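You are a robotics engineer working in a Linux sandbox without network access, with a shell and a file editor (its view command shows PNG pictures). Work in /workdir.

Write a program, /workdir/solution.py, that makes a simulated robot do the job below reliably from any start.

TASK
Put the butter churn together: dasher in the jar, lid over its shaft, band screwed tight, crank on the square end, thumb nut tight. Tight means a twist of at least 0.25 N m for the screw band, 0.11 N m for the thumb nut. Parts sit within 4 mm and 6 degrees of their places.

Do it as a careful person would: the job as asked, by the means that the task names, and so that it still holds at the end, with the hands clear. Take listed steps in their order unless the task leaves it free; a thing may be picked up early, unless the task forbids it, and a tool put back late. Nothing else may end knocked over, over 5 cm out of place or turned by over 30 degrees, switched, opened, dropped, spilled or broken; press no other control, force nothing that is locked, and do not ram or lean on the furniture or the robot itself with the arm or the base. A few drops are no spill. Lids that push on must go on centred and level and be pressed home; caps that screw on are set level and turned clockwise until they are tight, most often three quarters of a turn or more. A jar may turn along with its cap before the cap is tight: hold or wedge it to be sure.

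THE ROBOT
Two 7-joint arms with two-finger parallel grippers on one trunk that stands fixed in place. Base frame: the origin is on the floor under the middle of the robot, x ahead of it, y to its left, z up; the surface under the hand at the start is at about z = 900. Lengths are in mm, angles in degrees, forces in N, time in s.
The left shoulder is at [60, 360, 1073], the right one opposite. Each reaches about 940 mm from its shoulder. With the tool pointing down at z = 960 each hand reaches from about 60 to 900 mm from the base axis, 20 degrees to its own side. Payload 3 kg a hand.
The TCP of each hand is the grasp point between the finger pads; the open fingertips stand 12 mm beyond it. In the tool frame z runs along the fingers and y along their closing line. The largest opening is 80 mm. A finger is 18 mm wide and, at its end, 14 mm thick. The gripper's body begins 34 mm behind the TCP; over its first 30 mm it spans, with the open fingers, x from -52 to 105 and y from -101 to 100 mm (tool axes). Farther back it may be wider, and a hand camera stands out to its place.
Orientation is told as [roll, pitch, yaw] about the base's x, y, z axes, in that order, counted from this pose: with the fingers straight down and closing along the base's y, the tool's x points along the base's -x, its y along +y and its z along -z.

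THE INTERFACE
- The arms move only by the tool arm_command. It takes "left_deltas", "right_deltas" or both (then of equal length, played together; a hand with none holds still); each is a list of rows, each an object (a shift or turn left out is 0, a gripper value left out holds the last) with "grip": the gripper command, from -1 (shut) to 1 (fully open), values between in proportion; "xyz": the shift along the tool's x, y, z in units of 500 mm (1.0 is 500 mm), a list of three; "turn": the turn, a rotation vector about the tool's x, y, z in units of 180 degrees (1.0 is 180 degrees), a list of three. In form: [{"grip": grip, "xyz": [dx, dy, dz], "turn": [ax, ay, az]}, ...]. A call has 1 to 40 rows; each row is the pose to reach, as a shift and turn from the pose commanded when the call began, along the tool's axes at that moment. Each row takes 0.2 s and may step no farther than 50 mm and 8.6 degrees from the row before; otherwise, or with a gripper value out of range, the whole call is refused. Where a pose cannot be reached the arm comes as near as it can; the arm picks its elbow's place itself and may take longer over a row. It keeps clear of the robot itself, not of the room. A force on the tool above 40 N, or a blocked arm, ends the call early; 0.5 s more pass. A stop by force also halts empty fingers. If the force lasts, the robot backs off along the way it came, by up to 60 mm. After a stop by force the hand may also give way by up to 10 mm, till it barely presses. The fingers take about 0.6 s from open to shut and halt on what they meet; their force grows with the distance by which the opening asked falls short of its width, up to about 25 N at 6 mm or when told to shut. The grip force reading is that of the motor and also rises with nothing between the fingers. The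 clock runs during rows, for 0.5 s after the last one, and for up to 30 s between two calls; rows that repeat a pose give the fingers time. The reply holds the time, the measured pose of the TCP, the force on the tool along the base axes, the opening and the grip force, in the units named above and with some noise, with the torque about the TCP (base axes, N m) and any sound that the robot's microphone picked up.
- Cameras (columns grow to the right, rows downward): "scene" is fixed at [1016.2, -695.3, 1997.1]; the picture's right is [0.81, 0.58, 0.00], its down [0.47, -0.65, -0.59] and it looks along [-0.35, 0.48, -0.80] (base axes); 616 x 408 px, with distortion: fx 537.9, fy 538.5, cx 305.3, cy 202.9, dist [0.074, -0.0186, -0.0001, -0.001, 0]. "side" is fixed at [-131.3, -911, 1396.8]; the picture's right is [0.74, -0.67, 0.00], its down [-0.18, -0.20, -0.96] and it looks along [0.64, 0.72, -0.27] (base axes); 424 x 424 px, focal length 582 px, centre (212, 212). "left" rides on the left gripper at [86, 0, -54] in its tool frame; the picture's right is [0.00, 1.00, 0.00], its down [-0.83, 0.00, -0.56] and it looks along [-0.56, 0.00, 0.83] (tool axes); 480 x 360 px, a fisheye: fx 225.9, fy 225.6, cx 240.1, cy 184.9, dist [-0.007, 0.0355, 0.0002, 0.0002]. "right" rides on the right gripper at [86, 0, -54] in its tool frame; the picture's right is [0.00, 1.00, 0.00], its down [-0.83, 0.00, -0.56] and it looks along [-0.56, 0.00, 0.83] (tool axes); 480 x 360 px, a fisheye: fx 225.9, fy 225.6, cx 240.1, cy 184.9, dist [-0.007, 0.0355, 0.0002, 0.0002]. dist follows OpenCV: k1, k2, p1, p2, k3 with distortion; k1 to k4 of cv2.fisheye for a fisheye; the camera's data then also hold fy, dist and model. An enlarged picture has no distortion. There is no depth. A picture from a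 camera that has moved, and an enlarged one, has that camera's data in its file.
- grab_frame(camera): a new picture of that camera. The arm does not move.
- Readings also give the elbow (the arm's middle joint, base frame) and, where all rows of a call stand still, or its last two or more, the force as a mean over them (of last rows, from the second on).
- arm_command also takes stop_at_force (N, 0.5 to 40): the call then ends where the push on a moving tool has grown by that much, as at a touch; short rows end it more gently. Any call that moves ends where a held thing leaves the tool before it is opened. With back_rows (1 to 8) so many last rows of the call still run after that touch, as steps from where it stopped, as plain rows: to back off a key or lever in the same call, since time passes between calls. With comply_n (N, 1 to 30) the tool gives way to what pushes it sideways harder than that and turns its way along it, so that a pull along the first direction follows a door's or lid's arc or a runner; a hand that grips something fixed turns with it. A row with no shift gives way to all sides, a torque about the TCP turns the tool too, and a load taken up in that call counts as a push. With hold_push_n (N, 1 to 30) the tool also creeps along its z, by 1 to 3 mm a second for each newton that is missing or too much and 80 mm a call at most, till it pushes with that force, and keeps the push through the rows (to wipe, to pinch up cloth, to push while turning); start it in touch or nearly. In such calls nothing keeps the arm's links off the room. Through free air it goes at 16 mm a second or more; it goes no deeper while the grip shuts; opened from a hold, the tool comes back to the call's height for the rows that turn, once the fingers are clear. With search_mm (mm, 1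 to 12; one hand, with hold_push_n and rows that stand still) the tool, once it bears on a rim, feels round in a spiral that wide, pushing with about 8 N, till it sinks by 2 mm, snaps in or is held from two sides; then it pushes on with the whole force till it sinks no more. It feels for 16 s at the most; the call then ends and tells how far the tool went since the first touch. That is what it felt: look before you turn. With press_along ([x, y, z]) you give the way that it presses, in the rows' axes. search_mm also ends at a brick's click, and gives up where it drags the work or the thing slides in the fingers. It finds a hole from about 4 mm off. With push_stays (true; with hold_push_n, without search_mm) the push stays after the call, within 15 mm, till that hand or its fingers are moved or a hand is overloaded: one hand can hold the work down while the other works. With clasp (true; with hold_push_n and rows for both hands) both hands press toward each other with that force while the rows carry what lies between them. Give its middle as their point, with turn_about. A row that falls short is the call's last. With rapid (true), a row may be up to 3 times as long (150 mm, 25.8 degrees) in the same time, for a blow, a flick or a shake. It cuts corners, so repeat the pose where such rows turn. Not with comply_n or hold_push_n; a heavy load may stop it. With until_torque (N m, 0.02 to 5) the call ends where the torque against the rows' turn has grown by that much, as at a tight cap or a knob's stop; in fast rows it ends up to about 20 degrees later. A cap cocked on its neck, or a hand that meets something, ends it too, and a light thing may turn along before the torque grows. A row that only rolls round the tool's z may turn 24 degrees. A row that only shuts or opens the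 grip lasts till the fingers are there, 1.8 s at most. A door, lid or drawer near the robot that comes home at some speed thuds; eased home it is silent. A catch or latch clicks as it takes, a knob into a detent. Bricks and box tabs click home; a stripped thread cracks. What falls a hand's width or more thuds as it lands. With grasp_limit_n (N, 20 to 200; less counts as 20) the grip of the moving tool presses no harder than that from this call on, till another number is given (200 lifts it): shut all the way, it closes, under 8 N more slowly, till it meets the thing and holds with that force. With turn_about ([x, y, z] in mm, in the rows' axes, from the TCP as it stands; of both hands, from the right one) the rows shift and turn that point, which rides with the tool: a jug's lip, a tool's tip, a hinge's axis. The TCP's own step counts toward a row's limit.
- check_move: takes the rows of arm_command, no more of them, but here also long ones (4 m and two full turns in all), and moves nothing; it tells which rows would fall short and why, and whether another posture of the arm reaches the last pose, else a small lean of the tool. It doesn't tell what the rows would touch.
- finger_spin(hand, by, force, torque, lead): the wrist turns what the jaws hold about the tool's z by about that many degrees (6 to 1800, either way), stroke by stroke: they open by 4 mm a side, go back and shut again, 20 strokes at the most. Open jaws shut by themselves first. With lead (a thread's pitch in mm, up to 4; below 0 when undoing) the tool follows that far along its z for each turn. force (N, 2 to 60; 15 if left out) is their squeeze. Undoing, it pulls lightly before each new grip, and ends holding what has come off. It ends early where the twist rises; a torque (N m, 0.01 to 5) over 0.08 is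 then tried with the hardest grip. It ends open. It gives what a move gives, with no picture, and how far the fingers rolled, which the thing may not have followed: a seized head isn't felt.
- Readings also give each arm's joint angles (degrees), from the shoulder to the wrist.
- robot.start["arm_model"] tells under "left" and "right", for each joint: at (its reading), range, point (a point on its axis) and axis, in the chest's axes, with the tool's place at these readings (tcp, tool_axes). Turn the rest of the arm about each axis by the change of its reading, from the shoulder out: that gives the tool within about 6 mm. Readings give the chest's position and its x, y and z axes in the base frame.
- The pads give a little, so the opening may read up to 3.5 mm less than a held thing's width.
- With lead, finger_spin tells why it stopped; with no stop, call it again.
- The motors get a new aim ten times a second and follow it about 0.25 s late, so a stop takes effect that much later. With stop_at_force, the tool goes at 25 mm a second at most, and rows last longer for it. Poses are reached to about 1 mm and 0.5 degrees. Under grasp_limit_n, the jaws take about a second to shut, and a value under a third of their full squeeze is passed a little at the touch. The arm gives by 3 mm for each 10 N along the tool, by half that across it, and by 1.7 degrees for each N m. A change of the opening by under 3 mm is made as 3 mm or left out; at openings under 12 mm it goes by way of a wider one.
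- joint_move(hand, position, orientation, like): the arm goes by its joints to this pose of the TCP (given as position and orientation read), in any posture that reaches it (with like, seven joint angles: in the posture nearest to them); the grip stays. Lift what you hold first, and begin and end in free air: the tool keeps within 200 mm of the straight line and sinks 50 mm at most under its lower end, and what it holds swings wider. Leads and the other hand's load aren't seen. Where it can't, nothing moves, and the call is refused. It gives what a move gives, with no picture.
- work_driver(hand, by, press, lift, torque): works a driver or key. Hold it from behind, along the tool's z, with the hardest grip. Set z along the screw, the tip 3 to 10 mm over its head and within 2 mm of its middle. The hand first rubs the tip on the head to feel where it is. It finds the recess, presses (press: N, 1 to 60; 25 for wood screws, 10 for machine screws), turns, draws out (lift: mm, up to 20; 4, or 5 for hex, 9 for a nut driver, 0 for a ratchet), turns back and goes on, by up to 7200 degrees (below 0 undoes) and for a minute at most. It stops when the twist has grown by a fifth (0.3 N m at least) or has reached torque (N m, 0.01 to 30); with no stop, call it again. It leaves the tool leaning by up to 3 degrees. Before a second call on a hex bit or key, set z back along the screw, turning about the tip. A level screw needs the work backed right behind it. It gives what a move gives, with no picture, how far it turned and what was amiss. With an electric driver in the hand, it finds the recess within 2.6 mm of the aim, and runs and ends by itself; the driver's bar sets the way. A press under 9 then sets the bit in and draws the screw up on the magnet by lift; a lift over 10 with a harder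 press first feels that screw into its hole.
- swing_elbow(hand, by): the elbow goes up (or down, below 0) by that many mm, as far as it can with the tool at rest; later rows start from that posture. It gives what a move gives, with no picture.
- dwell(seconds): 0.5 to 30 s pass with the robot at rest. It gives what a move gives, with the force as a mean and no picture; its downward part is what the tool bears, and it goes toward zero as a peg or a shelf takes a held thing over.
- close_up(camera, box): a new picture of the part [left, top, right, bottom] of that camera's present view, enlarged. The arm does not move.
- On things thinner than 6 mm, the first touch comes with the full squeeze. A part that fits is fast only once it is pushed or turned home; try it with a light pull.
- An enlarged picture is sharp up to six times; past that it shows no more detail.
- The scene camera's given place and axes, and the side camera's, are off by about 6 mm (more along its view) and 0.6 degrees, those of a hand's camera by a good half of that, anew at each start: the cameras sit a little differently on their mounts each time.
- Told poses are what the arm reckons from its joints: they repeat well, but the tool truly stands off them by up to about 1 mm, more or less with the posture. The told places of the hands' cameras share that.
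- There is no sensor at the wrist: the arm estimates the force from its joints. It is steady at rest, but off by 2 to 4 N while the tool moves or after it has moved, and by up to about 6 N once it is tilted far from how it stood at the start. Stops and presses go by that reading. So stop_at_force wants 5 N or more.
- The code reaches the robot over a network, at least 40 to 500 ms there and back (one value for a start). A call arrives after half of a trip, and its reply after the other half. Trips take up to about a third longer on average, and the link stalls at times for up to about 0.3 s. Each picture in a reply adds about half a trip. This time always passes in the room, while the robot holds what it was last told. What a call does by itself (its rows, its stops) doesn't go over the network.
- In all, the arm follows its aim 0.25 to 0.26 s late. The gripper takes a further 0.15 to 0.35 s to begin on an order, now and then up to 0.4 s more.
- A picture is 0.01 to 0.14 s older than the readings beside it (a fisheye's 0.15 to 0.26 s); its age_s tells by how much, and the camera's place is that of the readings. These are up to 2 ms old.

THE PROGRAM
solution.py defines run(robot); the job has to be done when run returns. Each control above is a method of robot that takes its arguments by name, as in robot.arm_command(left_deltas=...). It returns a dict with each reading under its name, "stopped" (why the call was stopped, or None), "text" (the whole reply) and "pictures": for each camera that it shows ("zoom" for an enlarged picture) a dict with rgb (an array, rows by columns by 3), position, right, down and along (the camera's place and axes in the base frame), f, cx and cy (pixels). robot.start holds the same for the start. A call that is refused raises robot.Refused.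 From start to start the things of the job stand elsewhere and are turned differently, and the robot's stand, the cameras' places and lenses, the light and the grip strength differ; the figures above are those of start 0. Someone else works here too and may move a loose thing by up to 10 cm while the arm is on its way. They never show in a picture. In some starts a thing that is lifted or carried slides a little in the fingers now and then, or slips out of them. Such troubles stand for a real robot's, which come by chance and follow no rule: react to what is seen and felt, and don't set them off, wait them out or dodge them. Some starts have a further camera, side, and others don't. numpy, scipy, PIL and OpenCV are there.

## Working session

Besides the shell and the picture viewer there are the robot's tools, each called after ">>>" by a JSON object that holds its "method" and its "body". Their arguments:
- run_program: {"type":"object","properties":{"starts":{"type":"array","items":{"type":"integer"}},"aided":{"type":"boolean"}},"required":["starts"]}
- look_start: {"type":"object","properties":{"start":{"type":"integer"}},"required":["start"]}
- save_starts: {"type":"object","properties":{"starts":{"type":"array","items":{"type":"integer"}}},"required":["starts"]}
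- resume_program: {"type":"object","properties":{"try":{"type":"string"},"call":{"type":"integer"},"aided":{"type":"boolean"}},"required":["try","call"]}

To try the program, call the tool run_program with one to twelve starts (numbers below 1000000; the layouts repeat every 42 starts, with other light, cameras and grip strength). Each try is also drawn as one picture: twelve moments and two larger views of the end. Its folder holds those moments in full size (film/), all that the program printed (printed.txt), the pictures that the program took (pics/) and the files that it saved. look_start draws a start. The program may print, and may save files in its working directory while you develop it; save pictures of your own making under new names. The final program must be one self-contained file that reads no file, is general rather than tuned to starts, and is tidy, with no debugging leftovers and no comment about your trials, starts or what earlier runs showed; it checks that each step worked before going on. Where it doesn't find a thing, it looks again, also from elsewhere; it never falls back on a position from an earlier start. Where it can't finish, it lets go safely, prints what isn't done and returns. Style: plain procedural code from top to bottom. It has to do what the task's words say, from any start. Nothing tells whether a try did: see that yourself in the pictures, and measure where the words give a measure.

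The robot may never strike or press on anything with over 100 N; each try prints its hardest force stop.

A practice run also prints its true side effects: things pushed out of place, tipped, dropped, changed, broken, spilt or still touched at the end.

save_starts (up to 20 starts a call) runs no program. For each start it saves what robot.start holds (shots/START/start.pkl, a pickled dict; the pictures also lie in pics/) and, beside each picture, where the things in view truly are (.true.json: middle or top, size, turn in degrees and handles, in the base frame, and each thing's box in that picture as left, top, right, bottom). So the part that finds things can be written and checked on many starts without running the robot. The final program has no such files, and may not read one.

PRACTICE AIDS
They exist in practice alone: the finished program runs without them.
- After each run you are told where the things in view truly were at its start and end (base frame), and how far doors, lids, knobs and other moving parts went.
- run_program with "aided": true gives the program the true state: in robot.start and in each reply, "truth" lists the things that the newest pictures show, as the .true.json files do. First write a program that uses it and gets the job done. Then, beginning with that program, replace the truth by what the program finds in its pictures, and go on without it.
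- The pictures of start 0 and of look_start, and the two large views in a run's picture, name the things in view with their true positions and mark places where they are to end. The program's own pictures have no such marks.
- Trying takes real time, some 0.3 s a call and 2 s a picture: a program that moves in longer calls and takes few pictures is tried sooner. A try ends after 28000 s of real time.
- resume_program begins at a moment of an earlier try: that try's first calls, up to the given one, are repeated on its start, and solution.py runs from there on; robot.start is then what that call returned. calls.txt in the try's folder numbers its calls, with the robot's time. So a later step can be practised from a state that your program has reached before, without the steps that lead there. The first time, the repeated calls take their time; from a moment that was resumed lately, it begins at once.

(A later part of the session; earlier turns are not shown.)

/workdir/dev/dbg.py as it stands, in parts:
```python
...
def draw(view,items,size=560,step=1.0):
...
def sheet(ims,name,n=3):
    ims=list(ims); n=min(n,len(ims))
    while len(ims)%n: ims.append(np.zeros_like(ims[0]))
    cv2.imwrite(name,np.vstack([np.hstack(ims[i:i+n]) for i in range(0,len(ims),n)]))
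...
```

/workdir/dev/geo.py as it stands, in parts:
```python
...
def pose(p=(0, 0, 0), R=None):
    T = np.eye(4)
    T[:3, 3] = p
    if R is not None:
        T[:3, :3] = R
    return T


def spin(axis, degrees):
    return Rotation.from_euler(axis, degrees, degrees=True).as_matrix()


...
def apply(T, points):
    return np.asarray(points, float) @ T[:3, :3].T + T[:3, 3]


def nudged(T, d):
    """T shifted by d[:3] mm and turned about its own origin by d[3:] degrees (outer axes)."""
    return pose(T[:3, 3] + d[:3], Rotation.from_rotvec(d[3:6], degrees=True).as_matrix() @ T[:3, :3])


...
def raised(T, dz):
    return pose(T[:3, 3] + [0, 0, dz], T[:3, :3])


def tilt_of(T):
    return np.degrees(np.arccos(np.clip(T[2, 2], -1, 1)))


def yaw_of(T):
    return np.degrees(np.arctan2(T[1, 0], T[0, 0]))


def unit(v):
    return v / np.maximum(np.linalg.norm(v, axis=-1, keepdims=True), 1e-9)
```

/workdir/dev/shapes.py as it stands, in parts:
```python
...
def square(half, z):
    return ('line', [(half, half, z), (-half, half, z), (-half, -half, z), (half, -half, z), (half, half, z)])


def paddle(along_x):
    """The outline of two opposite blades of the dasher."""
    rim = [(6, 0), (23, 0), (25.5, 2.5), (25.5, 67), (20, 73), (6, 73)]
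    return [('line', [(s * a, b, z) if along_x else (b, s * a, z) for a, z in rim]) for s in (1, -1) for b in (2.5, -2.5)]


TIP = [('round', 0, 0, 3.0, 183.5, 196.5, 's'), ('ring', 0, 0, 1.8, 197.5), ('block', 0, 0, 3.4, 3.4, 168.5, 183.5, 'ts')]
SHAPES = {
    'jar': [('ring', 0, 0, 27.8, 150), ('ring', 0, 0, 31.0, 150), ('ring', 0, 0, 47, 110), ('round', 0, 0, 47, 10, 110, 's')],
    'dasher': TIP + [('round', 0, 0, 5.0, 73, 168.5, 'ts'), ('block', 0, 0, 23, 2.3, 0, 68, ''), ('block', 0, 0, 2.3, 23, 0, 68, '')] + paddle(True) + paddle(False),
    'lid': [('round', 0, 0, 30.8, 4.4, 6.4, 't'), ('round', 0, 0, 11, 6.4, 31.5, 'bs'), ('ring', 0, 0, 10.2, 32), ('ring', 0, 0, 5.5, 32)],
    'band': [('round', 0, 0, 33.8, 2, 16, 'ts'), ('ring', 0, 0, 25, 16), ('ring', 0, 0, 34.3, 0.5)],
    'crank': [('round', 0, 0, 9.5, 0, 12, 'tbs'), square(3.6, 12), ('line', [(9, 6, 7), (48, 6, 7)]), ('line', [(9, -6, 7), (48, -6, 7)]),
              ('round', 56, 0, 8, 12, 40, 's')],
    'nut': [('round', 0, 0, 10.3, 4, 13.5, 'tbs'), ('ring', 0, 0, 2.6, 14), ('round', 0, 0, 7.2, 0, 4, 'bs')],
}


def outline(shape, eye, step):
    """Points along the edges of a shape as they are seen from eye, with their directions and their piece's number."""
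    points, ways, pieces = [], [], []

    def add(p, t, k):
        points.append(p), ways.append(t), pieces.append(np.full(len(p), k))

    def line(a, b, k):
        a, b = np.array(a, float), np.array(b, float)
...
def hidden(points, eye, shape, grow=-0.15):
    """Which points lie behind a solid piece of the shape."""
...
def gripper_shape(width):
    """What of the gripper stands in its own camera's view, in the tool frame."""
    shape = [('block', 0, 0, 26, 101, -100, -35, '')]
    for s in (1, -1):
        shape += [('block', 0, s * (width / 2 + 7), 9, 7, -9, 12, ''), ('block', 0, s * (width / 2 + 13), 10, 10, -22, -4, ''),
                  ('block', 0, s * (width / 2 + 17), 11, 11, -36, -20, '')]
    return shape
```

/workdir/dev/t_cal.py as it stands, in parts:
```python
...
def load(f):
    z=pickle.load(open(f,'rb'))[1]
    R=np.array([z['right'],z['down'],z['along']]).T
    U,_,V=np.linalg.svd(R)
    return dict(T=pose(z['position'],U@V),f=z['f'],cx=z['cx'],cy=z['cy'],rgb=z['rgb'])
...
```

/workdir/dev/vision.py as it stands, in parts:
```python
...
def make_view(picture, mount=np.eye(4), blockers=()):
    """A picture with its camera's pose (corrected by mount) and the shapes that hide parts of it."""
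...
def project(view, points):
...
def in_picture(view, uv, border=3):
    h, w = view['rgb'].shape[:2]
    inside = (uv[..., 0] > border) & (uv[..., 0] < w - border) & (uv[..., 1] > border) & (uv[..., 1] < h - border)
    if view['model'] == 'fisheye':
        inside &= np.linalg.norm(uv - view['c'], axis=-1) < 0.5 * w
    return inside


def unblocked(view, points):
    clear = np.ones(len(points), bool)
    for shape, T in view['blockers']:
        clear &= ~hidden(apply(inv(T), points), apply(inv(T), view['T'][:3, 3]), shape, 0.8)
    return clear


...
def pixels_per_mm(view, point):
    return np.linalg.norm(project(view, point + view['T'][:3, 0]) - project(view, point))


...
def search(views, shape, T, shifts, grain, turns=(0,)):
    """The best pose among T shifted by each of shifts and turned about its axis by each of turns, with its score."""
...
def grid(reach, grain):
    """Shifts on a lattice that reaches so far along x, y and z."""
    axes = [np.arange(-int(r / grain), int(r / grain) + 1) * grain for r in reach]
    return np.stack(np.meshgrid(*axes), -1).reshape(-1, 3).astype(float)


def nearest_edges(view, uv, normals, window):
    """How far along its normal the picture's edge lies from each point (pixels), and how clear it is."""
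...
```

View /workdir/v/m1.png

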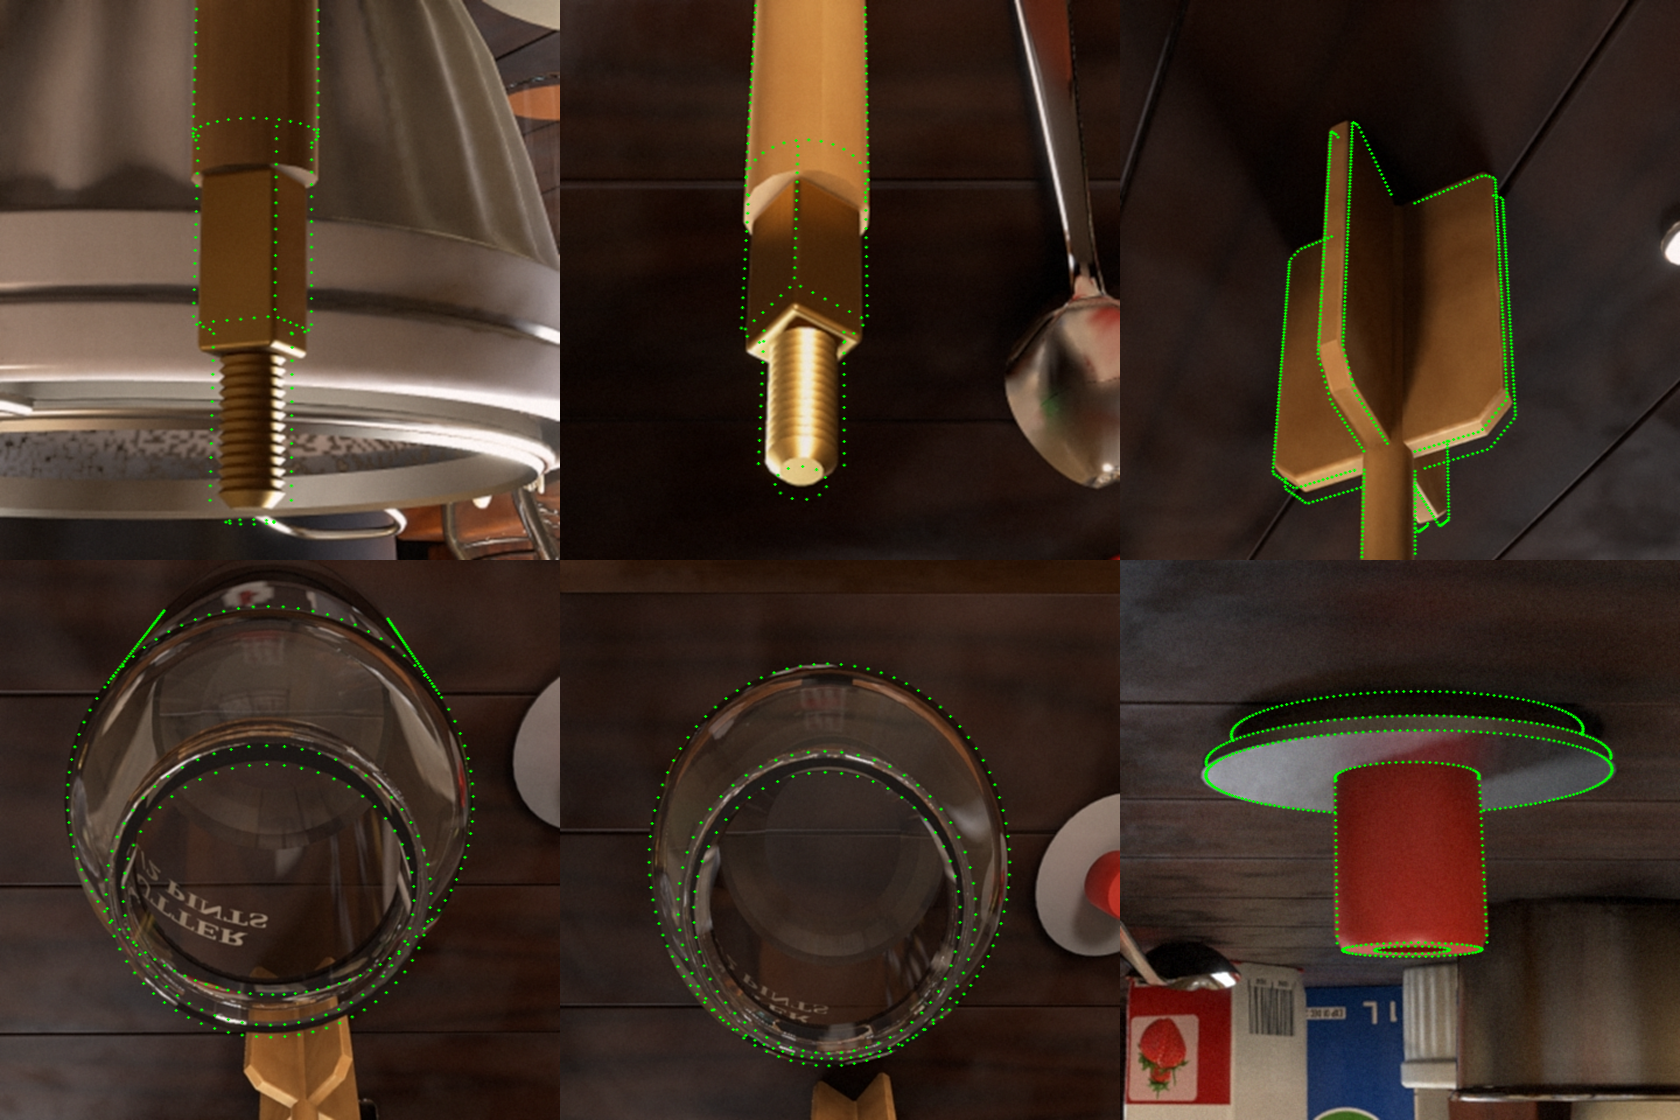

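```bash
cd /workdir; cat >> dev/dbg.py <<'E'
def fitdims(sets,fn,dims,wins=(2,1.5,1,.8,.6,.5,.4,.3,.3),dsig=None):
    """sets: list of [views,T,doubt]"""
    names=list(dims); x=np.array([dims[k] for k in names],float); x0=x.copy(); n=len(x)
    pri=[s[1].copy() for s in sets]
    sig=np.array([(dsig or {}).get(k,2.0) for k in names])
    for win in wins:
        H=np.zeros((n+6*len(sets),)*2); b=np.zeros(len(H))
        sh=fn(**dict(zip(names,x)))
        for si,(views,T,doubt) in enumerate(sets):
            for v in views:
                eye=apply(inv(T),v['T'][:3,3]); P,W,K=outline(sh,eye,0.6)
                uv=project(v,apply(T,P)); al=project(v,apply(T,P+.1*W))-uv
                keep=~hidden(P,eye,sh)&unblocked(v,apply(T,P))&in_picture(v,uv); N=unit(al)@[[0,-1],[1,0]]
                sc=pixels_per_mm(v,apply(T,P[keep].mean(0))); span=max(win*sc,2.5)
                o,c=nearest_edges(v,uv[keep],N[keep],span)
                J=np.zeros((keep.sum(),len(H)))
                for j in range(n):
                    for e in (1e-4,-1e-4):
                        y=x.copy(); y[j]+=e; P2=outline(fn(**dict(zip(names,y))),eye,0.6)[0]
                        if len(P2)==len(P): J[:,j]=((project(v,apply(T,P2))-uv)*N).sum(1)[keep]/e; break
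                for j,e in enumerate(np.eye(6)):
                    J[:,n+6*si+j]=((project(v,apply(nudged(T,.01*e),P))-uv)*N).sum(1)[keep]*100
                J/=span; m=o/span; w=c/(1+(m/.4)**2)
                H+=J.T@(w[:,None]*J); b+=J.T@(w*m)
            S=np.diag(1/np.maximum(doubt,1e-3)**2); i=slice(n+6*si,n+6*si+6); H[i,i]+=S; b[i]+=S@gap(T,pri[si])
        H[:n,:n]+=np.diag(1/sig**2); b[:n]+=(x0-x)/sig**2
        d=np.linalg.solve(H,b); x+=d[:n]
        for si,s in enumerate(sets): s[1]=nudged(s[1],d[n+6*si:n+6*si+6])
    out=dict(zip(names,np.round(x,2).tolist())); print(out); print([s[1][:3,3].round(2) for s in sets],[round(yaw_of(s[1]),1) for s in sets])
    return fn(**out)
E
cat > dev/t3.py <<'E'
exec(open('dev/dbg.py').read())
C=pickle.load(open('dev/C20.pkl','rb'))
L=lambda n,C=np.eye(4),run='004_start20':make_view(pickle.load(open(f'runs/{run}/{n}.pkl','rb'))[1],C)
ims=[]
def start(v,sh,p,yaw=0,r=(12,12,0),turns=(0,)):
    T,s=search([v],sh,pose(p,spin('z',yaw)),grid(r,1),1,turns); return [[v],T,[10,10,10,.2,.2,5]]
def band(r,h,ri,rb,zb): return [('round',0,0,r,2,h,'ts'),('ring',0,0,ri,h),('round',0,0,rb,0.2,zb,'b')]
d=dict(r=33.8,h=16,ri=24,rb=34.3,zb=1.5)
sets=[start(L('a_band',run='003_start0'),band(**d),[714,-316,900]),start(L('band_s'),band(**d),[547,-232,900],r=(8,8,8))]
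sh=fitdims(sets,band,d,dsig=dict(rb=.1)); ims+=[draw(s[0][0],[(sh,s[1])]) for s in sets]
def crank(r,h,q,w,za,k,rk,zk): return [('round',0,0,r,0,h,'tbs'),square(q,h),('line',[(9,w,za),(48,w,za)]),('line',[(9,-w,za),(48,-w,za)]),('round',k,0,rk,14,zk,'s'),('ring',k,0,rk,zk)]
d=dict(r=9.5,h=12,q=3.2,w=6,za=7,k=56,rk=8.5,zk=40)
a=np.radians(-76);b=np.radians(20)
sets=[start(L('a_crank',run='003_start0'),crank(**d),[711-27.5*np.cos(a),-212-27.5*np.sin(a),900],-76),start(L('crank_s'),crank(**d),[606-27.5*np.cos(b),-314-27.5*np.sin(b),900],20,r=(0,8,8))]
sh=fitdims(sets,crank,d,dsig=dict(r=.05)); ims+=[draw(s[0][0],[(sh,s[1])]) for s in sets]
def nut(r,zb,zt,ri,rb,h): return [('round',0,0,r,zb,zt,'tbs'),('ring',0,0,ri,h),('round',0,0,rb,0,zb,'bs')]
d=dict(r=10.3,zb=4,zt=13.5,ri=2.6,rb=7.2,h=14)
sets=[start(L('a_nut',run='003_start0'),nut(**d),[770,-102,900]),start(L('nut_s'),nut(**d),[527,-127,900],r=(0,8,8))]
sh=fitdims(sets,nut,d,dsig=dict(h=.05)); ims+=[draw(s[0][0],[(sh,s[1])]) for s in sets]
def dash(rt,zt,rc,q,zq,zs,hw,zb,th,cx,cz):
    rim=[(6,0),(hw-2.5,0),(hw,2.5),(hw,zb-cz),(hw-cx,zb),(6,zb)]
    pad=[('line',[(s*a,b,z) if ax else (b,s*a,z) for a,z in rim]) for s in (1,-1) for b in (th,-th) for ax in (0,1)]
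    return [('round',0,0,rt,zq,zt-1,'s'),('ring',0,0,rc,zt),('block',0,0,q,q,zs,zq,'ts'),('round',0,0,5,zb,zs,'ts'),('block',0,0,hw-.1,th-.1,0,zb-cz,''),('block',0,0,th-.1,hw-.1,0,zb-cz,'')]+pad
d=dict(rt=2.4,zt=197,rc=1.45,q=2.95,zq=185.5,zs=172.5,hw=25,zb=70,th=2.5,cx=5,cz=5)
sets=[[[L(n,C) for n in ('tip_a','tip_b','blade_a')],pose([661.24,22.19,899.5],spin('z',143)),[3,3,3,0,0,3]]]
sh=fitdims(sets,dash,d,wins=(1.5,1,.8,.6,.5,.4,.3,.3)); ims+=[draw(v,[(sh,sets[0][1])]) for v in sets[0][0]]
sheet(ims,'v/m1.png')
E
python3 dev/t3.py
```

```text
{'r': 33.7, 'h': 16.28, 'ri': 24.93, 'rb': 34.3, 'zb': 1.5}
[array([ 715.77, -316.97,  899.33]), array([ 544.25, -231.24,  899.89])] [np.float64(-0.0), np.float64(0.0)]
{'r': 9.53, 'h': 12.67, 'q': 3.32, 'w': 5.69, 'za': 7.0, 'k': 52.46, 'rk': 8.05, 'zk': 38.35}
[array([ 701.44, -187.4 ,  908.22]), array([ 567.69, -316.22,  901.68])] [np.float64(-78.4), np.float64(21.4)]
{'r': 10.56, 'zb': 4.04, 'zt': 13.75, 'ri': 2.61, 'rb': 7.48, 'h': 14.0}
[array([ 774.2 , -103.57,  892.8 ]), array([ 523.01, -125.28,  900.93])] [np.float64(0.0), np.float64(-0.0)]
{'rt': 2.58, 'zt': 197.55, 'rc': 1.57, 'q': 3.16, 'zq': 186.21, 'zs': 172.85, 'hw': 25.31, 'zb': 70.74, 'th': 2.42, 'cx': 5.52, 'cz': 5.72}
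[array([660.85,  22.19, 899.36])] [np.float64(143.4)]
```

View /workdir/v/m1.png

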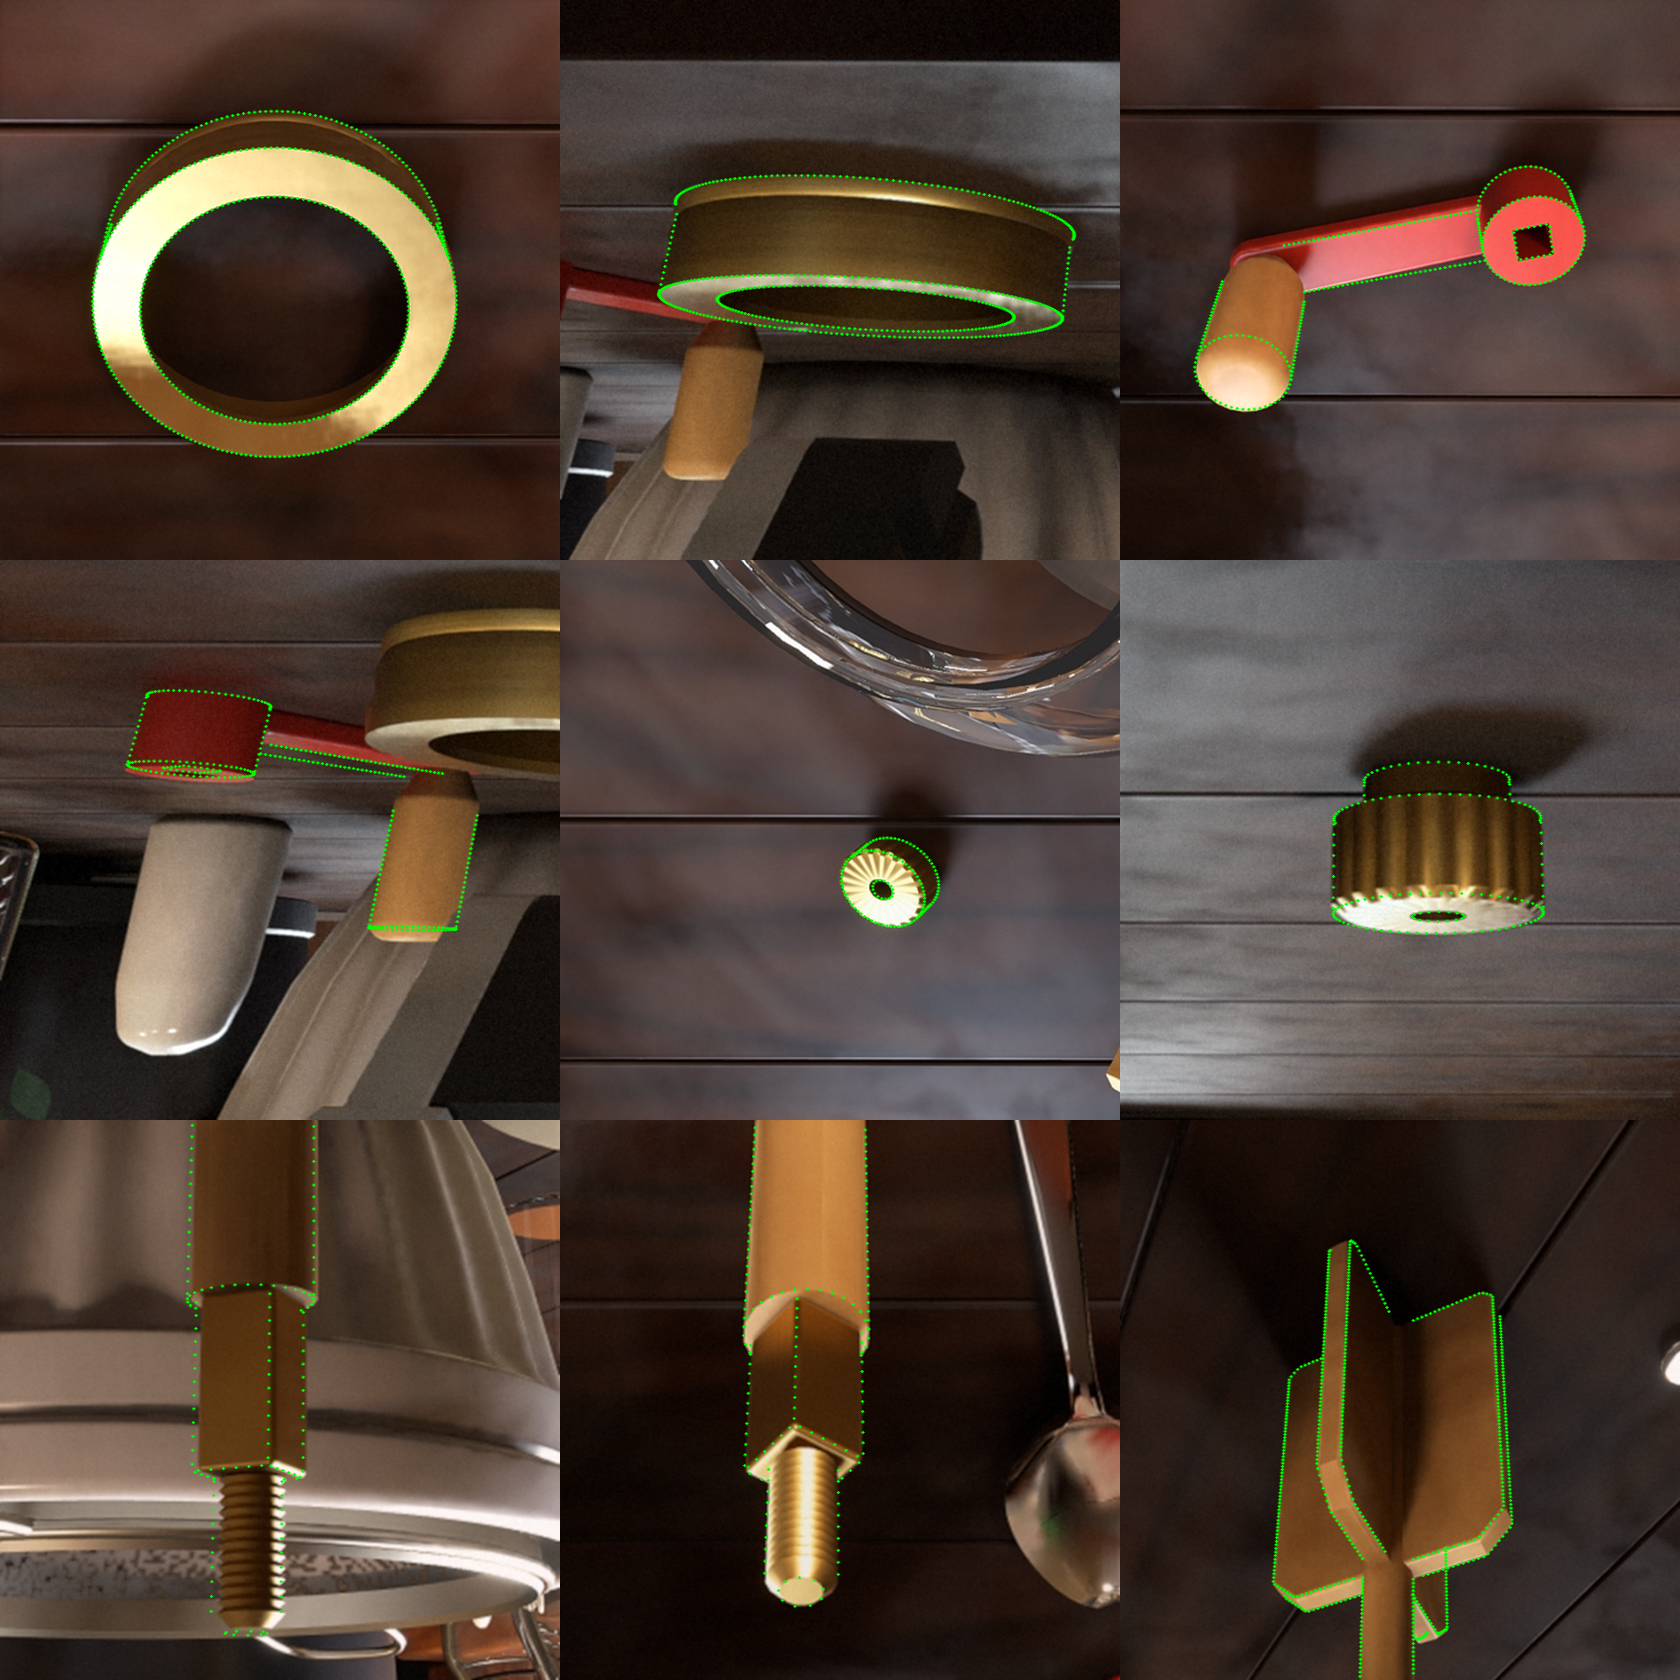

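```bash
cd /workdir; python3 - <<'E'
s=open('dev/shapes.py').read()
a=s.index("def paddle"); b=s.index("def outline")
s=s[:a]+'''def paddle(along_x):
    """Two opposite blades of the dasher."""
    rim = [(6, 0), (22.8, 0), (25.3, 2.5), (25.3, 65), (19.8, 70.7), (6, 70.7)]
    lines = [('line', [(s * a, b, z) if along_x else (b, s * a, z) for a, z in rim]) for s in (1, -1) for b in (2.45, -2.45)]
    return lines + [('block', 0, 0) + ((25.2, 2.4) if along_x else (2.4, 25.2)) + (0, 65, '')]


TIP = [('round', 0, 0, 2.45, 186.2, 196.5, 's'), ('ring', 0, 0, 1.5, 197.5), ('block', 0, 0, 3.15, 3.15, 172.9, 186.2, 'ts')]
SHAPES = {
    'jar': [('ring', 0, 0, 27.3, 150), ('ring', 0, 0, 30.5, 150), ('ring', 0, 0, 47, 110), ('round', 0, 0, 47, 10, 110, 's')],
    'dasher': TIP + [('round', 0, 0, 5.0, 70.7, 172.9, 'ts')] + paddle(True) + paddle(False),
    'lid': [('round', 0, 0, 30.8, 4.4, 6.4, 't'), ('round', 0, 0, 10.92, 6.4, 31.2, 'bs'), ('ring', 0, 0, 10.1, 32), ('ring', 0, 0, 5.45, 32)],
    'band': [('round', 0, 0, 33.7, 2, 16.3, 'ts'), ('ring', 0, 0, 24.95, 16.3), ('round', 0, 0, 34.3, 0.2, 1.5, 'b')],
    'crank': [('round', 0, 0, 9.5, 0, 13.6, 'ts'), square(3.4, 13.6), ('block', 28, 0, 20, 5.6, 0, 5, ''),
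              ('line', [(10, 5.6, 4.8), (46, 5.6, 4.8)]), ('line', [(10, -5.6, 4.8), (46, -5.6, 4.8)]), ('round', 55.5, 0, 8.5, 13, 39.5, 's')],
    'nut': [('round', 0, 0, 10.4, 4, 13.75, 'tbs'), ('ring', 0, 0, 2.6, 14), ('round', 0, 0, 7.45, 0, 4, 'bs')],
}


'''+s[b:]
open('dev/shapes.py','w').write(s)
E
cat > dev/motion0.py <<'E'

import pickle
from scipy.optimize import least_squares
S = {'mount': {'left': np.eye(4), 'right': np.eye(4)}, 'n': 0}
def act(name, **args):
    reply = getattr(S['robot'], name)(**args)
    if 'left_position' in reply:
        S['read'] = reply
    return reply
def tool(hand):
    r = S['read']
    return pose(r[hand + '_position'], spin('xyz', r[hand + '_orientation']) @ DOWN)
def width(hand): return S['read'][hand + '_grip_width']
def aim(p, yaw=0.0, lean=0.0):
    return pose(p, spin('z', yaw) @ spin('y', -lean) @ DOWN)
def go(hand, target, opening=None, step=40.0, turn_step=8.0, rest=0, **options):
    while True:
        d = gap(np.eye(4), inv(tool(hand)) @ target)
        n = max(1, int(np.ceil(max(np.linalg.norm(d[:3]) / step, np.linalg.norm(d[3:]) / turn_step))))
        rows = [{'xyz': list(d[:3] * i / n / 500), 'turn': list(d[3:] * i / n / 180)} for i in range(1, min(n, 36) + 1)]
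        if opening is not None:
            rows = [dict(row, grip=opening / 40 - 1) for row in rows]
        reply = act('arm_command', **{hand + '_deltas': rows + rows[-1:] * rest}, **options)
        if n <= 36 or reply['stopped']:
            return reply
def settle(hand, target, tries=4):
    for _ in range(tries):
        go(hand, target)
        e = gap(target, tool(hand)); print('   settle', e.round(2))
        if np.linalg.norm(e[:3]) < 0.2 and np.linalg.norm(e[3:]) < 0.2: break
def grip(hand, opening, **o):
    return act('arm_command', **{hand + '_deltas': [{'grip': opening / 40 - 1}]}, **o)
CAM = pose([86, 0, -54], np.array([[0, 1, 0], [-0.827, 0, -0.562], [-0.562, 0, 0.827]]).T)
def look(hand, centre, radius, name=None):
    lens = make_view(S['start']['pictures'][hand]); lens['T'] = tool(hand) @ CAM @ S['mount'][hand]
    uv = project(lens, np.array(centre, float)); half = max(40, radius * pixels_per_mm(lens, np.array(centre, float)))
    box = np.clip(np.r_[uv - half, uv + half], 0, [480, 360, 480, 360]).round().astype(int).tolist()
    pic = act('close_up', camera=hand, box=box)['pictures']['zoom']
    v = make_view(pic, S['mount'][hand], [(gripper_shape(width(hand)), tool(hand))])
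    S['n'] += 1
    pickle.dump((name, pic, S['mount'][hand], tool(hand), width(hand)), open('v%03d_%s.pkl' % (S['n'], name), 'wb'))
    return v
MID = {'jar': (0, 0, 135), 'dasher': (0, 0, 170), 'lid': (0, 0, 14), 'band': (0, 0, 8), 'crank': (25, 0, 15), 'nut': (0, 0, 7)}
RAD = {'jar': 55, 'dasher': 40, 'lid': 42, 'band': 45, 'crank': 48, 'nut': 22}
def locate(hand, name, T, reach=8, turns=(0,), doubt=(5, 5, 0.5, 0, 0, 5), shape=None):
    shape = shape or SHAPES[name]
    v = look(hand, apply(T, MID[name]), RAD[name], name)
    T1, s = search([v], shape, T, grid([reach, reach, 0], 1), 1, turns)
    T1, su = fit([v], shape, T1, np.array(doubt, float), prior=T1)
    print('locate', name, T1[:3, 3].round(2), 'yaw %.1f tilt %.1f score %.2f sup %.2f' % (yaw_of(T1), tilt_of(T1), s, su))
    return T1, v
def in_hand(hand, name, G):
    T = tool(hand) @ G
    v = look(hand, apply(T, MID[name]), RAD[name], 'h_' + name)
    T1, s = search([v], SHAPES[name], T, grid([3, 2, 3], 1), 1)
    T1, su = fit([v], SHAPES[name], T1, np.array([3, 3, 3, 3, 3, 3.0]), prior=T)
    print('in hand', name, gap(T, T1).round(2), 'score %.2f sup %.2f' % (s, su), 'width', width(hand))
    return inv(tool(hand)) @ T1
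def calibrate(hand, name, T):
    seen = []
    p = T[:3, 3]
    for yaw, dx, dy, z, lean in [(0, 0, 0, 1120, 0), (70, 0, 0, 1120, 0), (70, 0, 0, 1200, 0), (-70, 0, 0, 1120, 0), (0, 60, 0, 1120, 0), (0, -90, 0, 1140, 35)]:
        go(hand, aim([p[0] + dx, p[1] + dy, z], yaw, lean), rest=1)
        T1, v = locate(hand, name, T, 12, doubt=(10, 10, 10, 1, 1, 0))
        seen.append((v['told'], apply(inv(v['T']), apply(T1, [0, 0, 10]))))
    def res(x):
        C = nudged(np.eye(4), x[:6]); o = []
        for told, q in seen:
            e = apply(inv(told @ C), x[6:9]) - q; u = unit(q); o.append(np.r_[e - u * (e @ u), 0.3 * (e @ u)])
        return np.r_[np.concatenate(o), x[:3] / 30, x[3:6] / 3]
    s = least_squares(res, np.r_[np.zeros(6), p + [0, 0, 10]])
    print('calib', hand, s.x.round(2), abs(s.fun).max().round(2))
    S['mount'][hand] = nudged(np.eye(4), s.x[:6])
    return pose(s.x[6:9] - [0, 0, 10])
def say(tag, hand):
    r = S['read']
    print(tag, 't', r['time_s'], r[hand + '_position'], r[hand + '_orientation'], 'F', r[hand + '_force'], 'M', r[hand + '_moment'], 'w', width(hand), r[hand + '_grip_force'], 'stopped:', r['stopped'])
def extra(r):
    print('   TEXT', [l for l in r['text'].split('\n') if not l.startswith(('left_', 'right_', 'chest', 'time_s', 'left joints', 'right joints', 'truth'))])
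def truth(r=None):
    r = r or act('grab_frame', camera='scene')
    return {t['name'].split()[-1]: t for t in r['truth'] if t['name'] != 'lid'}
def tell():
    T = truth()
    print('TRUTH', [(k, T[k]['centre'], T[k]['yaw'], T[k]['tilt']) for k in SHAPES if k in T])
def true_pose(t, name):
    T = pose([t['centre'][0], t['centre'][1], t['foot_top_z'][0]], spin('z', t['yaw']))
    return T @ pose([-27.5, 0, 0]) if name == 'crank' else T
np.set_printoptions(suppress=True, linewidth=170)
E
cat > dev/e3.py <<'E'
def run(robot):
    S['robot'] = robot; S['read'] = S['start'] = robot.start
    P = {k: true_pose(t, k) for k, t in truth(robot.start).items() if k in SHAPES}
    h = 'right'
    P['band'] = calibrate(h, 'band', P['band'])
    go(h, aim([450, -300, 1200]))
    h = 'left'
    P['lid'] = calibrate(h, 'lid', P['lid'])
    z0 = P['lid'][2, 3]
    pickle.dump(S['mount'], open('mount.pkl', 'wb'))
    r = act('check_move', left_deltas=[{'xyz': [-0.5, 0, 0]}, {'xyz': [-1, 0, 0]}, {'turn': [0, 0, 0.9]}]); print(r)
    J = P['jar']; J[2, 3] = z0
    go(h, aim(J[:3, 3] + [40, 0, 230]), rest=1)
    J, v = locate(h, 'jar', J)
    go(h, aim(J[:3, 3] + [0, 40, 230], 90), rest=1)
    J2, v = locate(h, 'jar', J)
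    J[:2, 3] = (J[:2, 3] + J2[:2, 3]) / 2
    D = P['dasher']; D[2, 3] = z0
    go(h, aim(D[:3, 3] + [0, 0, 235]), rest=1)
    D, v = locate(h, 'dasher', D)
    g = aim(D[:3, 3] + [0, 0, 168])
    go(h, raised(g, 20), 40); settle(h, g)
    grip(h, 0); say('gripped', h)
    G = inv(tool(h)) @ D
    go(h, raised(g, 170), step=25, rest=1)
    G = in_hand(h, 'dasher', G)
    look(h, apply(tool(h) @ G, [0, 0, 60]), 60, 'h_blades')
    goal = pose(J[:3, 3], D[:3, :3]) @ inv(G)
    go(h, raised(goal, 160), step=20); settle(h, raised(goal, 160))
    for dz in (140, 120, 100, 80, 60, 30):
        go(h, raised(goal, dz), step=5, stop_at_force=6); say('down', h); print('    err', gap(raised(goal, dz), tool(h)).round(2))
    go(h, raised(goal, -3), step=2, stop_at_force=5); say('floor', h)
    print('dasher foot', (tool(h) @ G)[:3, 3] - J[:3, 3])
    D = tool(h) @ G
    grip(h, 30); go(h, raised(tool(h), 60), rest=1); tell()
    D, v = locate(h, 'dasher', D, doubt=(3, 3, 1, 0, 0, 5), shape=SHAPES['dasher'][:4])
    go(h, aim(D[:3, 3] + [0, 0, 228], 80), rest=1)
    D2, v2 = locate(h, 'dasher', D, doubt=(3, 3, 1, 0, 0, 5), shape=SHAPES['dasher'][:4])
    D, su = fit([v, v2], SHAPES['dasher'][:4], D, np.array([3, 3, 3, 0, 0, 5.])); print('both', D[:3, 3], su)
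    L = P['lid']
    go(h, aim(L[:3, 3] + [0, 0, 240], 0)); go(h, aim(L[:3, 3] + [0, 0, 240], -90))
    go(h, aim(L[:3, 3] + [0, 0, 80], -90), 50, rest=1)
    L, v = locate(h, 'lid', L)
    g = aim(L[:3, 3] + [0, 0, 24], -90)
    settle(h, g); grip(h, 0); say('gripped', h)
    G = inv(tool(h)) @ L
    go(h, raised(g, 215), step=25)
    go(h, aim(L[:3, 3] + [0, 0, 240], 0), rest=1)
    G = in_hand(h, 'lid', G)
    Rl = spin('z', yaw_of(tool(h) @ G))
    goal = pose(D[:3, 3], Rl) @ inv(G)
    go(h, raised(goal, 205), step=20); settle(h, raised(goal, 201))
    look(h, apply(D, [0, 0, 197]), 45, 'lid_over')
    for dz in (190, 180, 170, 160, 150):
        go(h, raised(goal, dz), step=2, stop_at_force=6); say('down', h); print('    err', gap(raised(goal, dz), tool(h)).round(2))
    goal = pose(J[:3, 3], Rl) @ inv(G)
    go(h, raised(goal, 153))
    go(h, raised(goal, 140), step=1, stop_at_force=6); say('seat', h)
    print('lid foot', (tool(h) @ G)[:3, 3] - J[:3, 3]); L = tool(h) @ G
    grip(h, 50); go(h, raised(tool(h), 70), rest=1); tell()
    L, v = locate(h, 'lid', L, doubt=(3, 3, 3, 3, 3, 0))
    go(h, aim([480, 300, 1200]))
    pickle.dump((P, J, D, L), open('state.pkl', 'wb'))
E
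cat dev/{geo,shapes,vision,motion0,e3}.py > solution.py
```

```text
(no output)
```

>>> {"method": "run_program", "body": {"starts": [20], "aided": true}}

```text
start 20: the program ran to its end; ended at 124 s after 89 calls; force stops 0; side effects: none; picture: runs/005_start20/film.png
truly, at the start (base frame, mm): churn jar middle [537.0, 13.0, 975.0], turned 52.0 degrees; wooden dasher middle [661.0, 24.0, 999.0], turned 143.0 degrees; churn lid middle [550.0, 129.0, 916.0], turned -97.0 degrees; crank middle [606.0, -314.0, 921.0], turned 20.0 degrees; screw band middle [547.0, -232.0, 908.0], turned 21.0 degrees; thumb nut middle [527.0, -127.0, 907.0], turned 67.0 degrees; measuring cup middle [820.0, 190.0, 926.0], turned -15.0 degrees; sponge middle [800.0, 360.0, 916.0]; mesh strainer middle [770.0, -291.0, 1018.0], turned -38.0 degrees; spoon middle [810.0, 70.0, 909.0], turned 10.0 degrees; lid middle [980.0, 90.0, 1031.0], turned -55.0 degrees; mixing bowl middle [811.0, -324.0, 974.0], turned -90.0 degrees; heavy cream carton middle [980.0, 90.0, 966.0], turned -55.0 degrees; top drawer middle [695.0, 125.0, 778.0], slid to 0.0 (shut 0.0, open 465.0); raisin dish middle [980.0, 210.0, 923.0], turned -90.0 degrees; salt shaker middle [766.0, -444.0, 935.0], turned -90.0 degrees
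truly, at the end (base frame, mm): churn jar middle [537.0, 13.0, 975.0], turned 52.0 degrees; wooden dasher middle [537.0, 12.0, 1006.0], turned 139.0 degrees; churn lid middle [537.0, 12.0, 1061.0], turned -7.0 degrees; crank middle [606.0, -314.0, 921.0], turned 20.0 degrees; screw band middle [547.0, -232.0, 908.0], turned 21.0 degrees; thumb nut middle [527.0, -127.0, 907.0], turned 67.0 degrees; mesh strainer middle [770.0, -291.0, 1018.0], turned -38.0 degrees; mixing bowl middle [811.0, -324.0, 974.0], turned -90.0 degrees; measuring cup middle [820.0, 190.0, 926.0], turned -15.0 degrees; sponge middle [800.0, 360.0, 916.0]; salt shaker middle [766.0, -444.0, 935.0], turned -90.0 degrees
truly, parts that move: top drawer slides from 0 (shut) to 465 (open) mm: 0 at the start, 0 to 0 on the way, 0 at the end; second drawer slides from 0 (shut) to 465 (open) mm: 0 at the start, 0 to 0 on the way, 0 at the end
-97.0, 0), ('band', [547.0, -232.0, 908.0], 21.0, 0), ('crank', [606.0, -314.0, 921.0], 20.0, 0), ('nut', [527.0, -127.0, 907.0], 67.0, 0)]
locate dasher [537.1   11.14 906.9 ] yaw 141.4 tilt 0.2 score 0.58 sup 0.82
locate dasher [536.78  10.29 906.76] yaw 140.6 tilt 0.2 score 0.62 sup 0.87
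both [536.94850159  11.13136986 906.95803651] 0.8196484
locate lid [550.24 127.14 899.91] yaw -0.0 tilt 0.0 score 0.93 sup 0.83
   settle [ 0.36  1.06 -0.31  0.1  -0.   -0.1 ]
   settle [ 0.26 -0.64  0.99  0.1   0.1   0.  ]
   settle [-0.54 -0.44 -0.11 -0.   -0.5  -0.1 ]
   settle [ 0.36  0.36 -0.01 -0.3   0.1   0.5 ]
gripped t 94.0 [550.6, 127.6, 924.0] [-0.2, -0.1, -89.5] F [2.7, -1.1, 0.2] M [0.02, 0.3, -0.09] w 21.3 43.1 stopped: None
in hand lid [-0.55 -0.07 -1.01  0.28  0.29 -0.  ] score 0.79 sup 0.78 width 21.3
   settle [-0.42 -0.69  0.35 -0.02  0.39 -0.  ]
   settle [ 0.28  0.41  0.15 -0.22 -0.31  0.1 ]
   settle [ 0.18  0.21 -0.05  0.28 -0.11  0.1 ]
   settle [-0.52 -0.59 -0.35 -0.02  0.39 -0.  ]
down t 107.3 [537.3, 12.4, 1123.0] [-0.6, -0.7, -0.4] F [1.6, -0.9, 0.0] M [0.27, 0.26, -0.11] w 21.3 43.1 stopped: None
    err [ 0.38  0.71  0.95 -0.12 -0.31 -0.  ]
down t 109.3 [536.6, 11.5, 1111.8] [-0.2, -0.4, -0.3] F [-0.1, -1.0, 0.3] M [0.13, 0.15, 0.16] w 21.3 43.6 stopped: None
    err [-0.32 -0.19 -0.25  0.28 -0.01  0.1 ]
down t 111.0 [536.7, 11.0, 1102.1] [-0.9, -0.2, -0.4] F [-0.3, -1.0, 0.7] M [0.15, -0.01, 0.32] w 21.3 42.8 stopped: None
    err [-0.22 -0.69  0.05 -0.42  0.2  -0.  ]
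down t 112.8 [537.0, 12.3, 1091.7] [-0.6, -0.6, -0.4] F [1.0, -0.5, 0.6] M [0.03, 0.04, 0.02] w 21.3 43.3 stopped: None
    err [ 0.08  0.61 -0.35 -0.12 -0.21 -0.  ]
down t 114.4 [537.1, 12.5, 1082.3] [-0.2, -0.3, -0.4] F [0.5, -0.9, 1.5] M [0.21, -0.14, 0.04] w 21.3 43.1 stopped: None
    err [0.18 0.81 0.25 0.28 0.09 0.  ]
seat t 118.3 [538.1, 11.9, 1070.3] [-0.6, -0.6, -0.4] F [0.8, -0.4, 2.0] M [0.09, 0.12, 0.0] w 21.3 43.4 stopped: stopped in row 12 (left hand): the force on the tool changed by as much as was asked; the commanded pose now lies on the row's line, as far along as the tool got
lid foot [  0.27498255   0.17342081 144.65917701]
TRUTH [('jar', [537.0, 13.0, 975.0], 52.0, 0), ('dasher', [537.0, 12.0, 1006.0], 139.0, 0), ('lid', [537.0, 12.0, 1061.0], -7.0, 0), ('band', [547.0, -232.0, 908.0], 21.0, 0), ('crank', [606.0, -314.0, 921.0], 20.0, 0), ('nut', [527.0, -127.0, 907.0], 67.0, 0)]
locate lid [ 537.42   11.13 1044.44] yaw 89.1 tilt 0.4 score 0.73 sup 0.84
```

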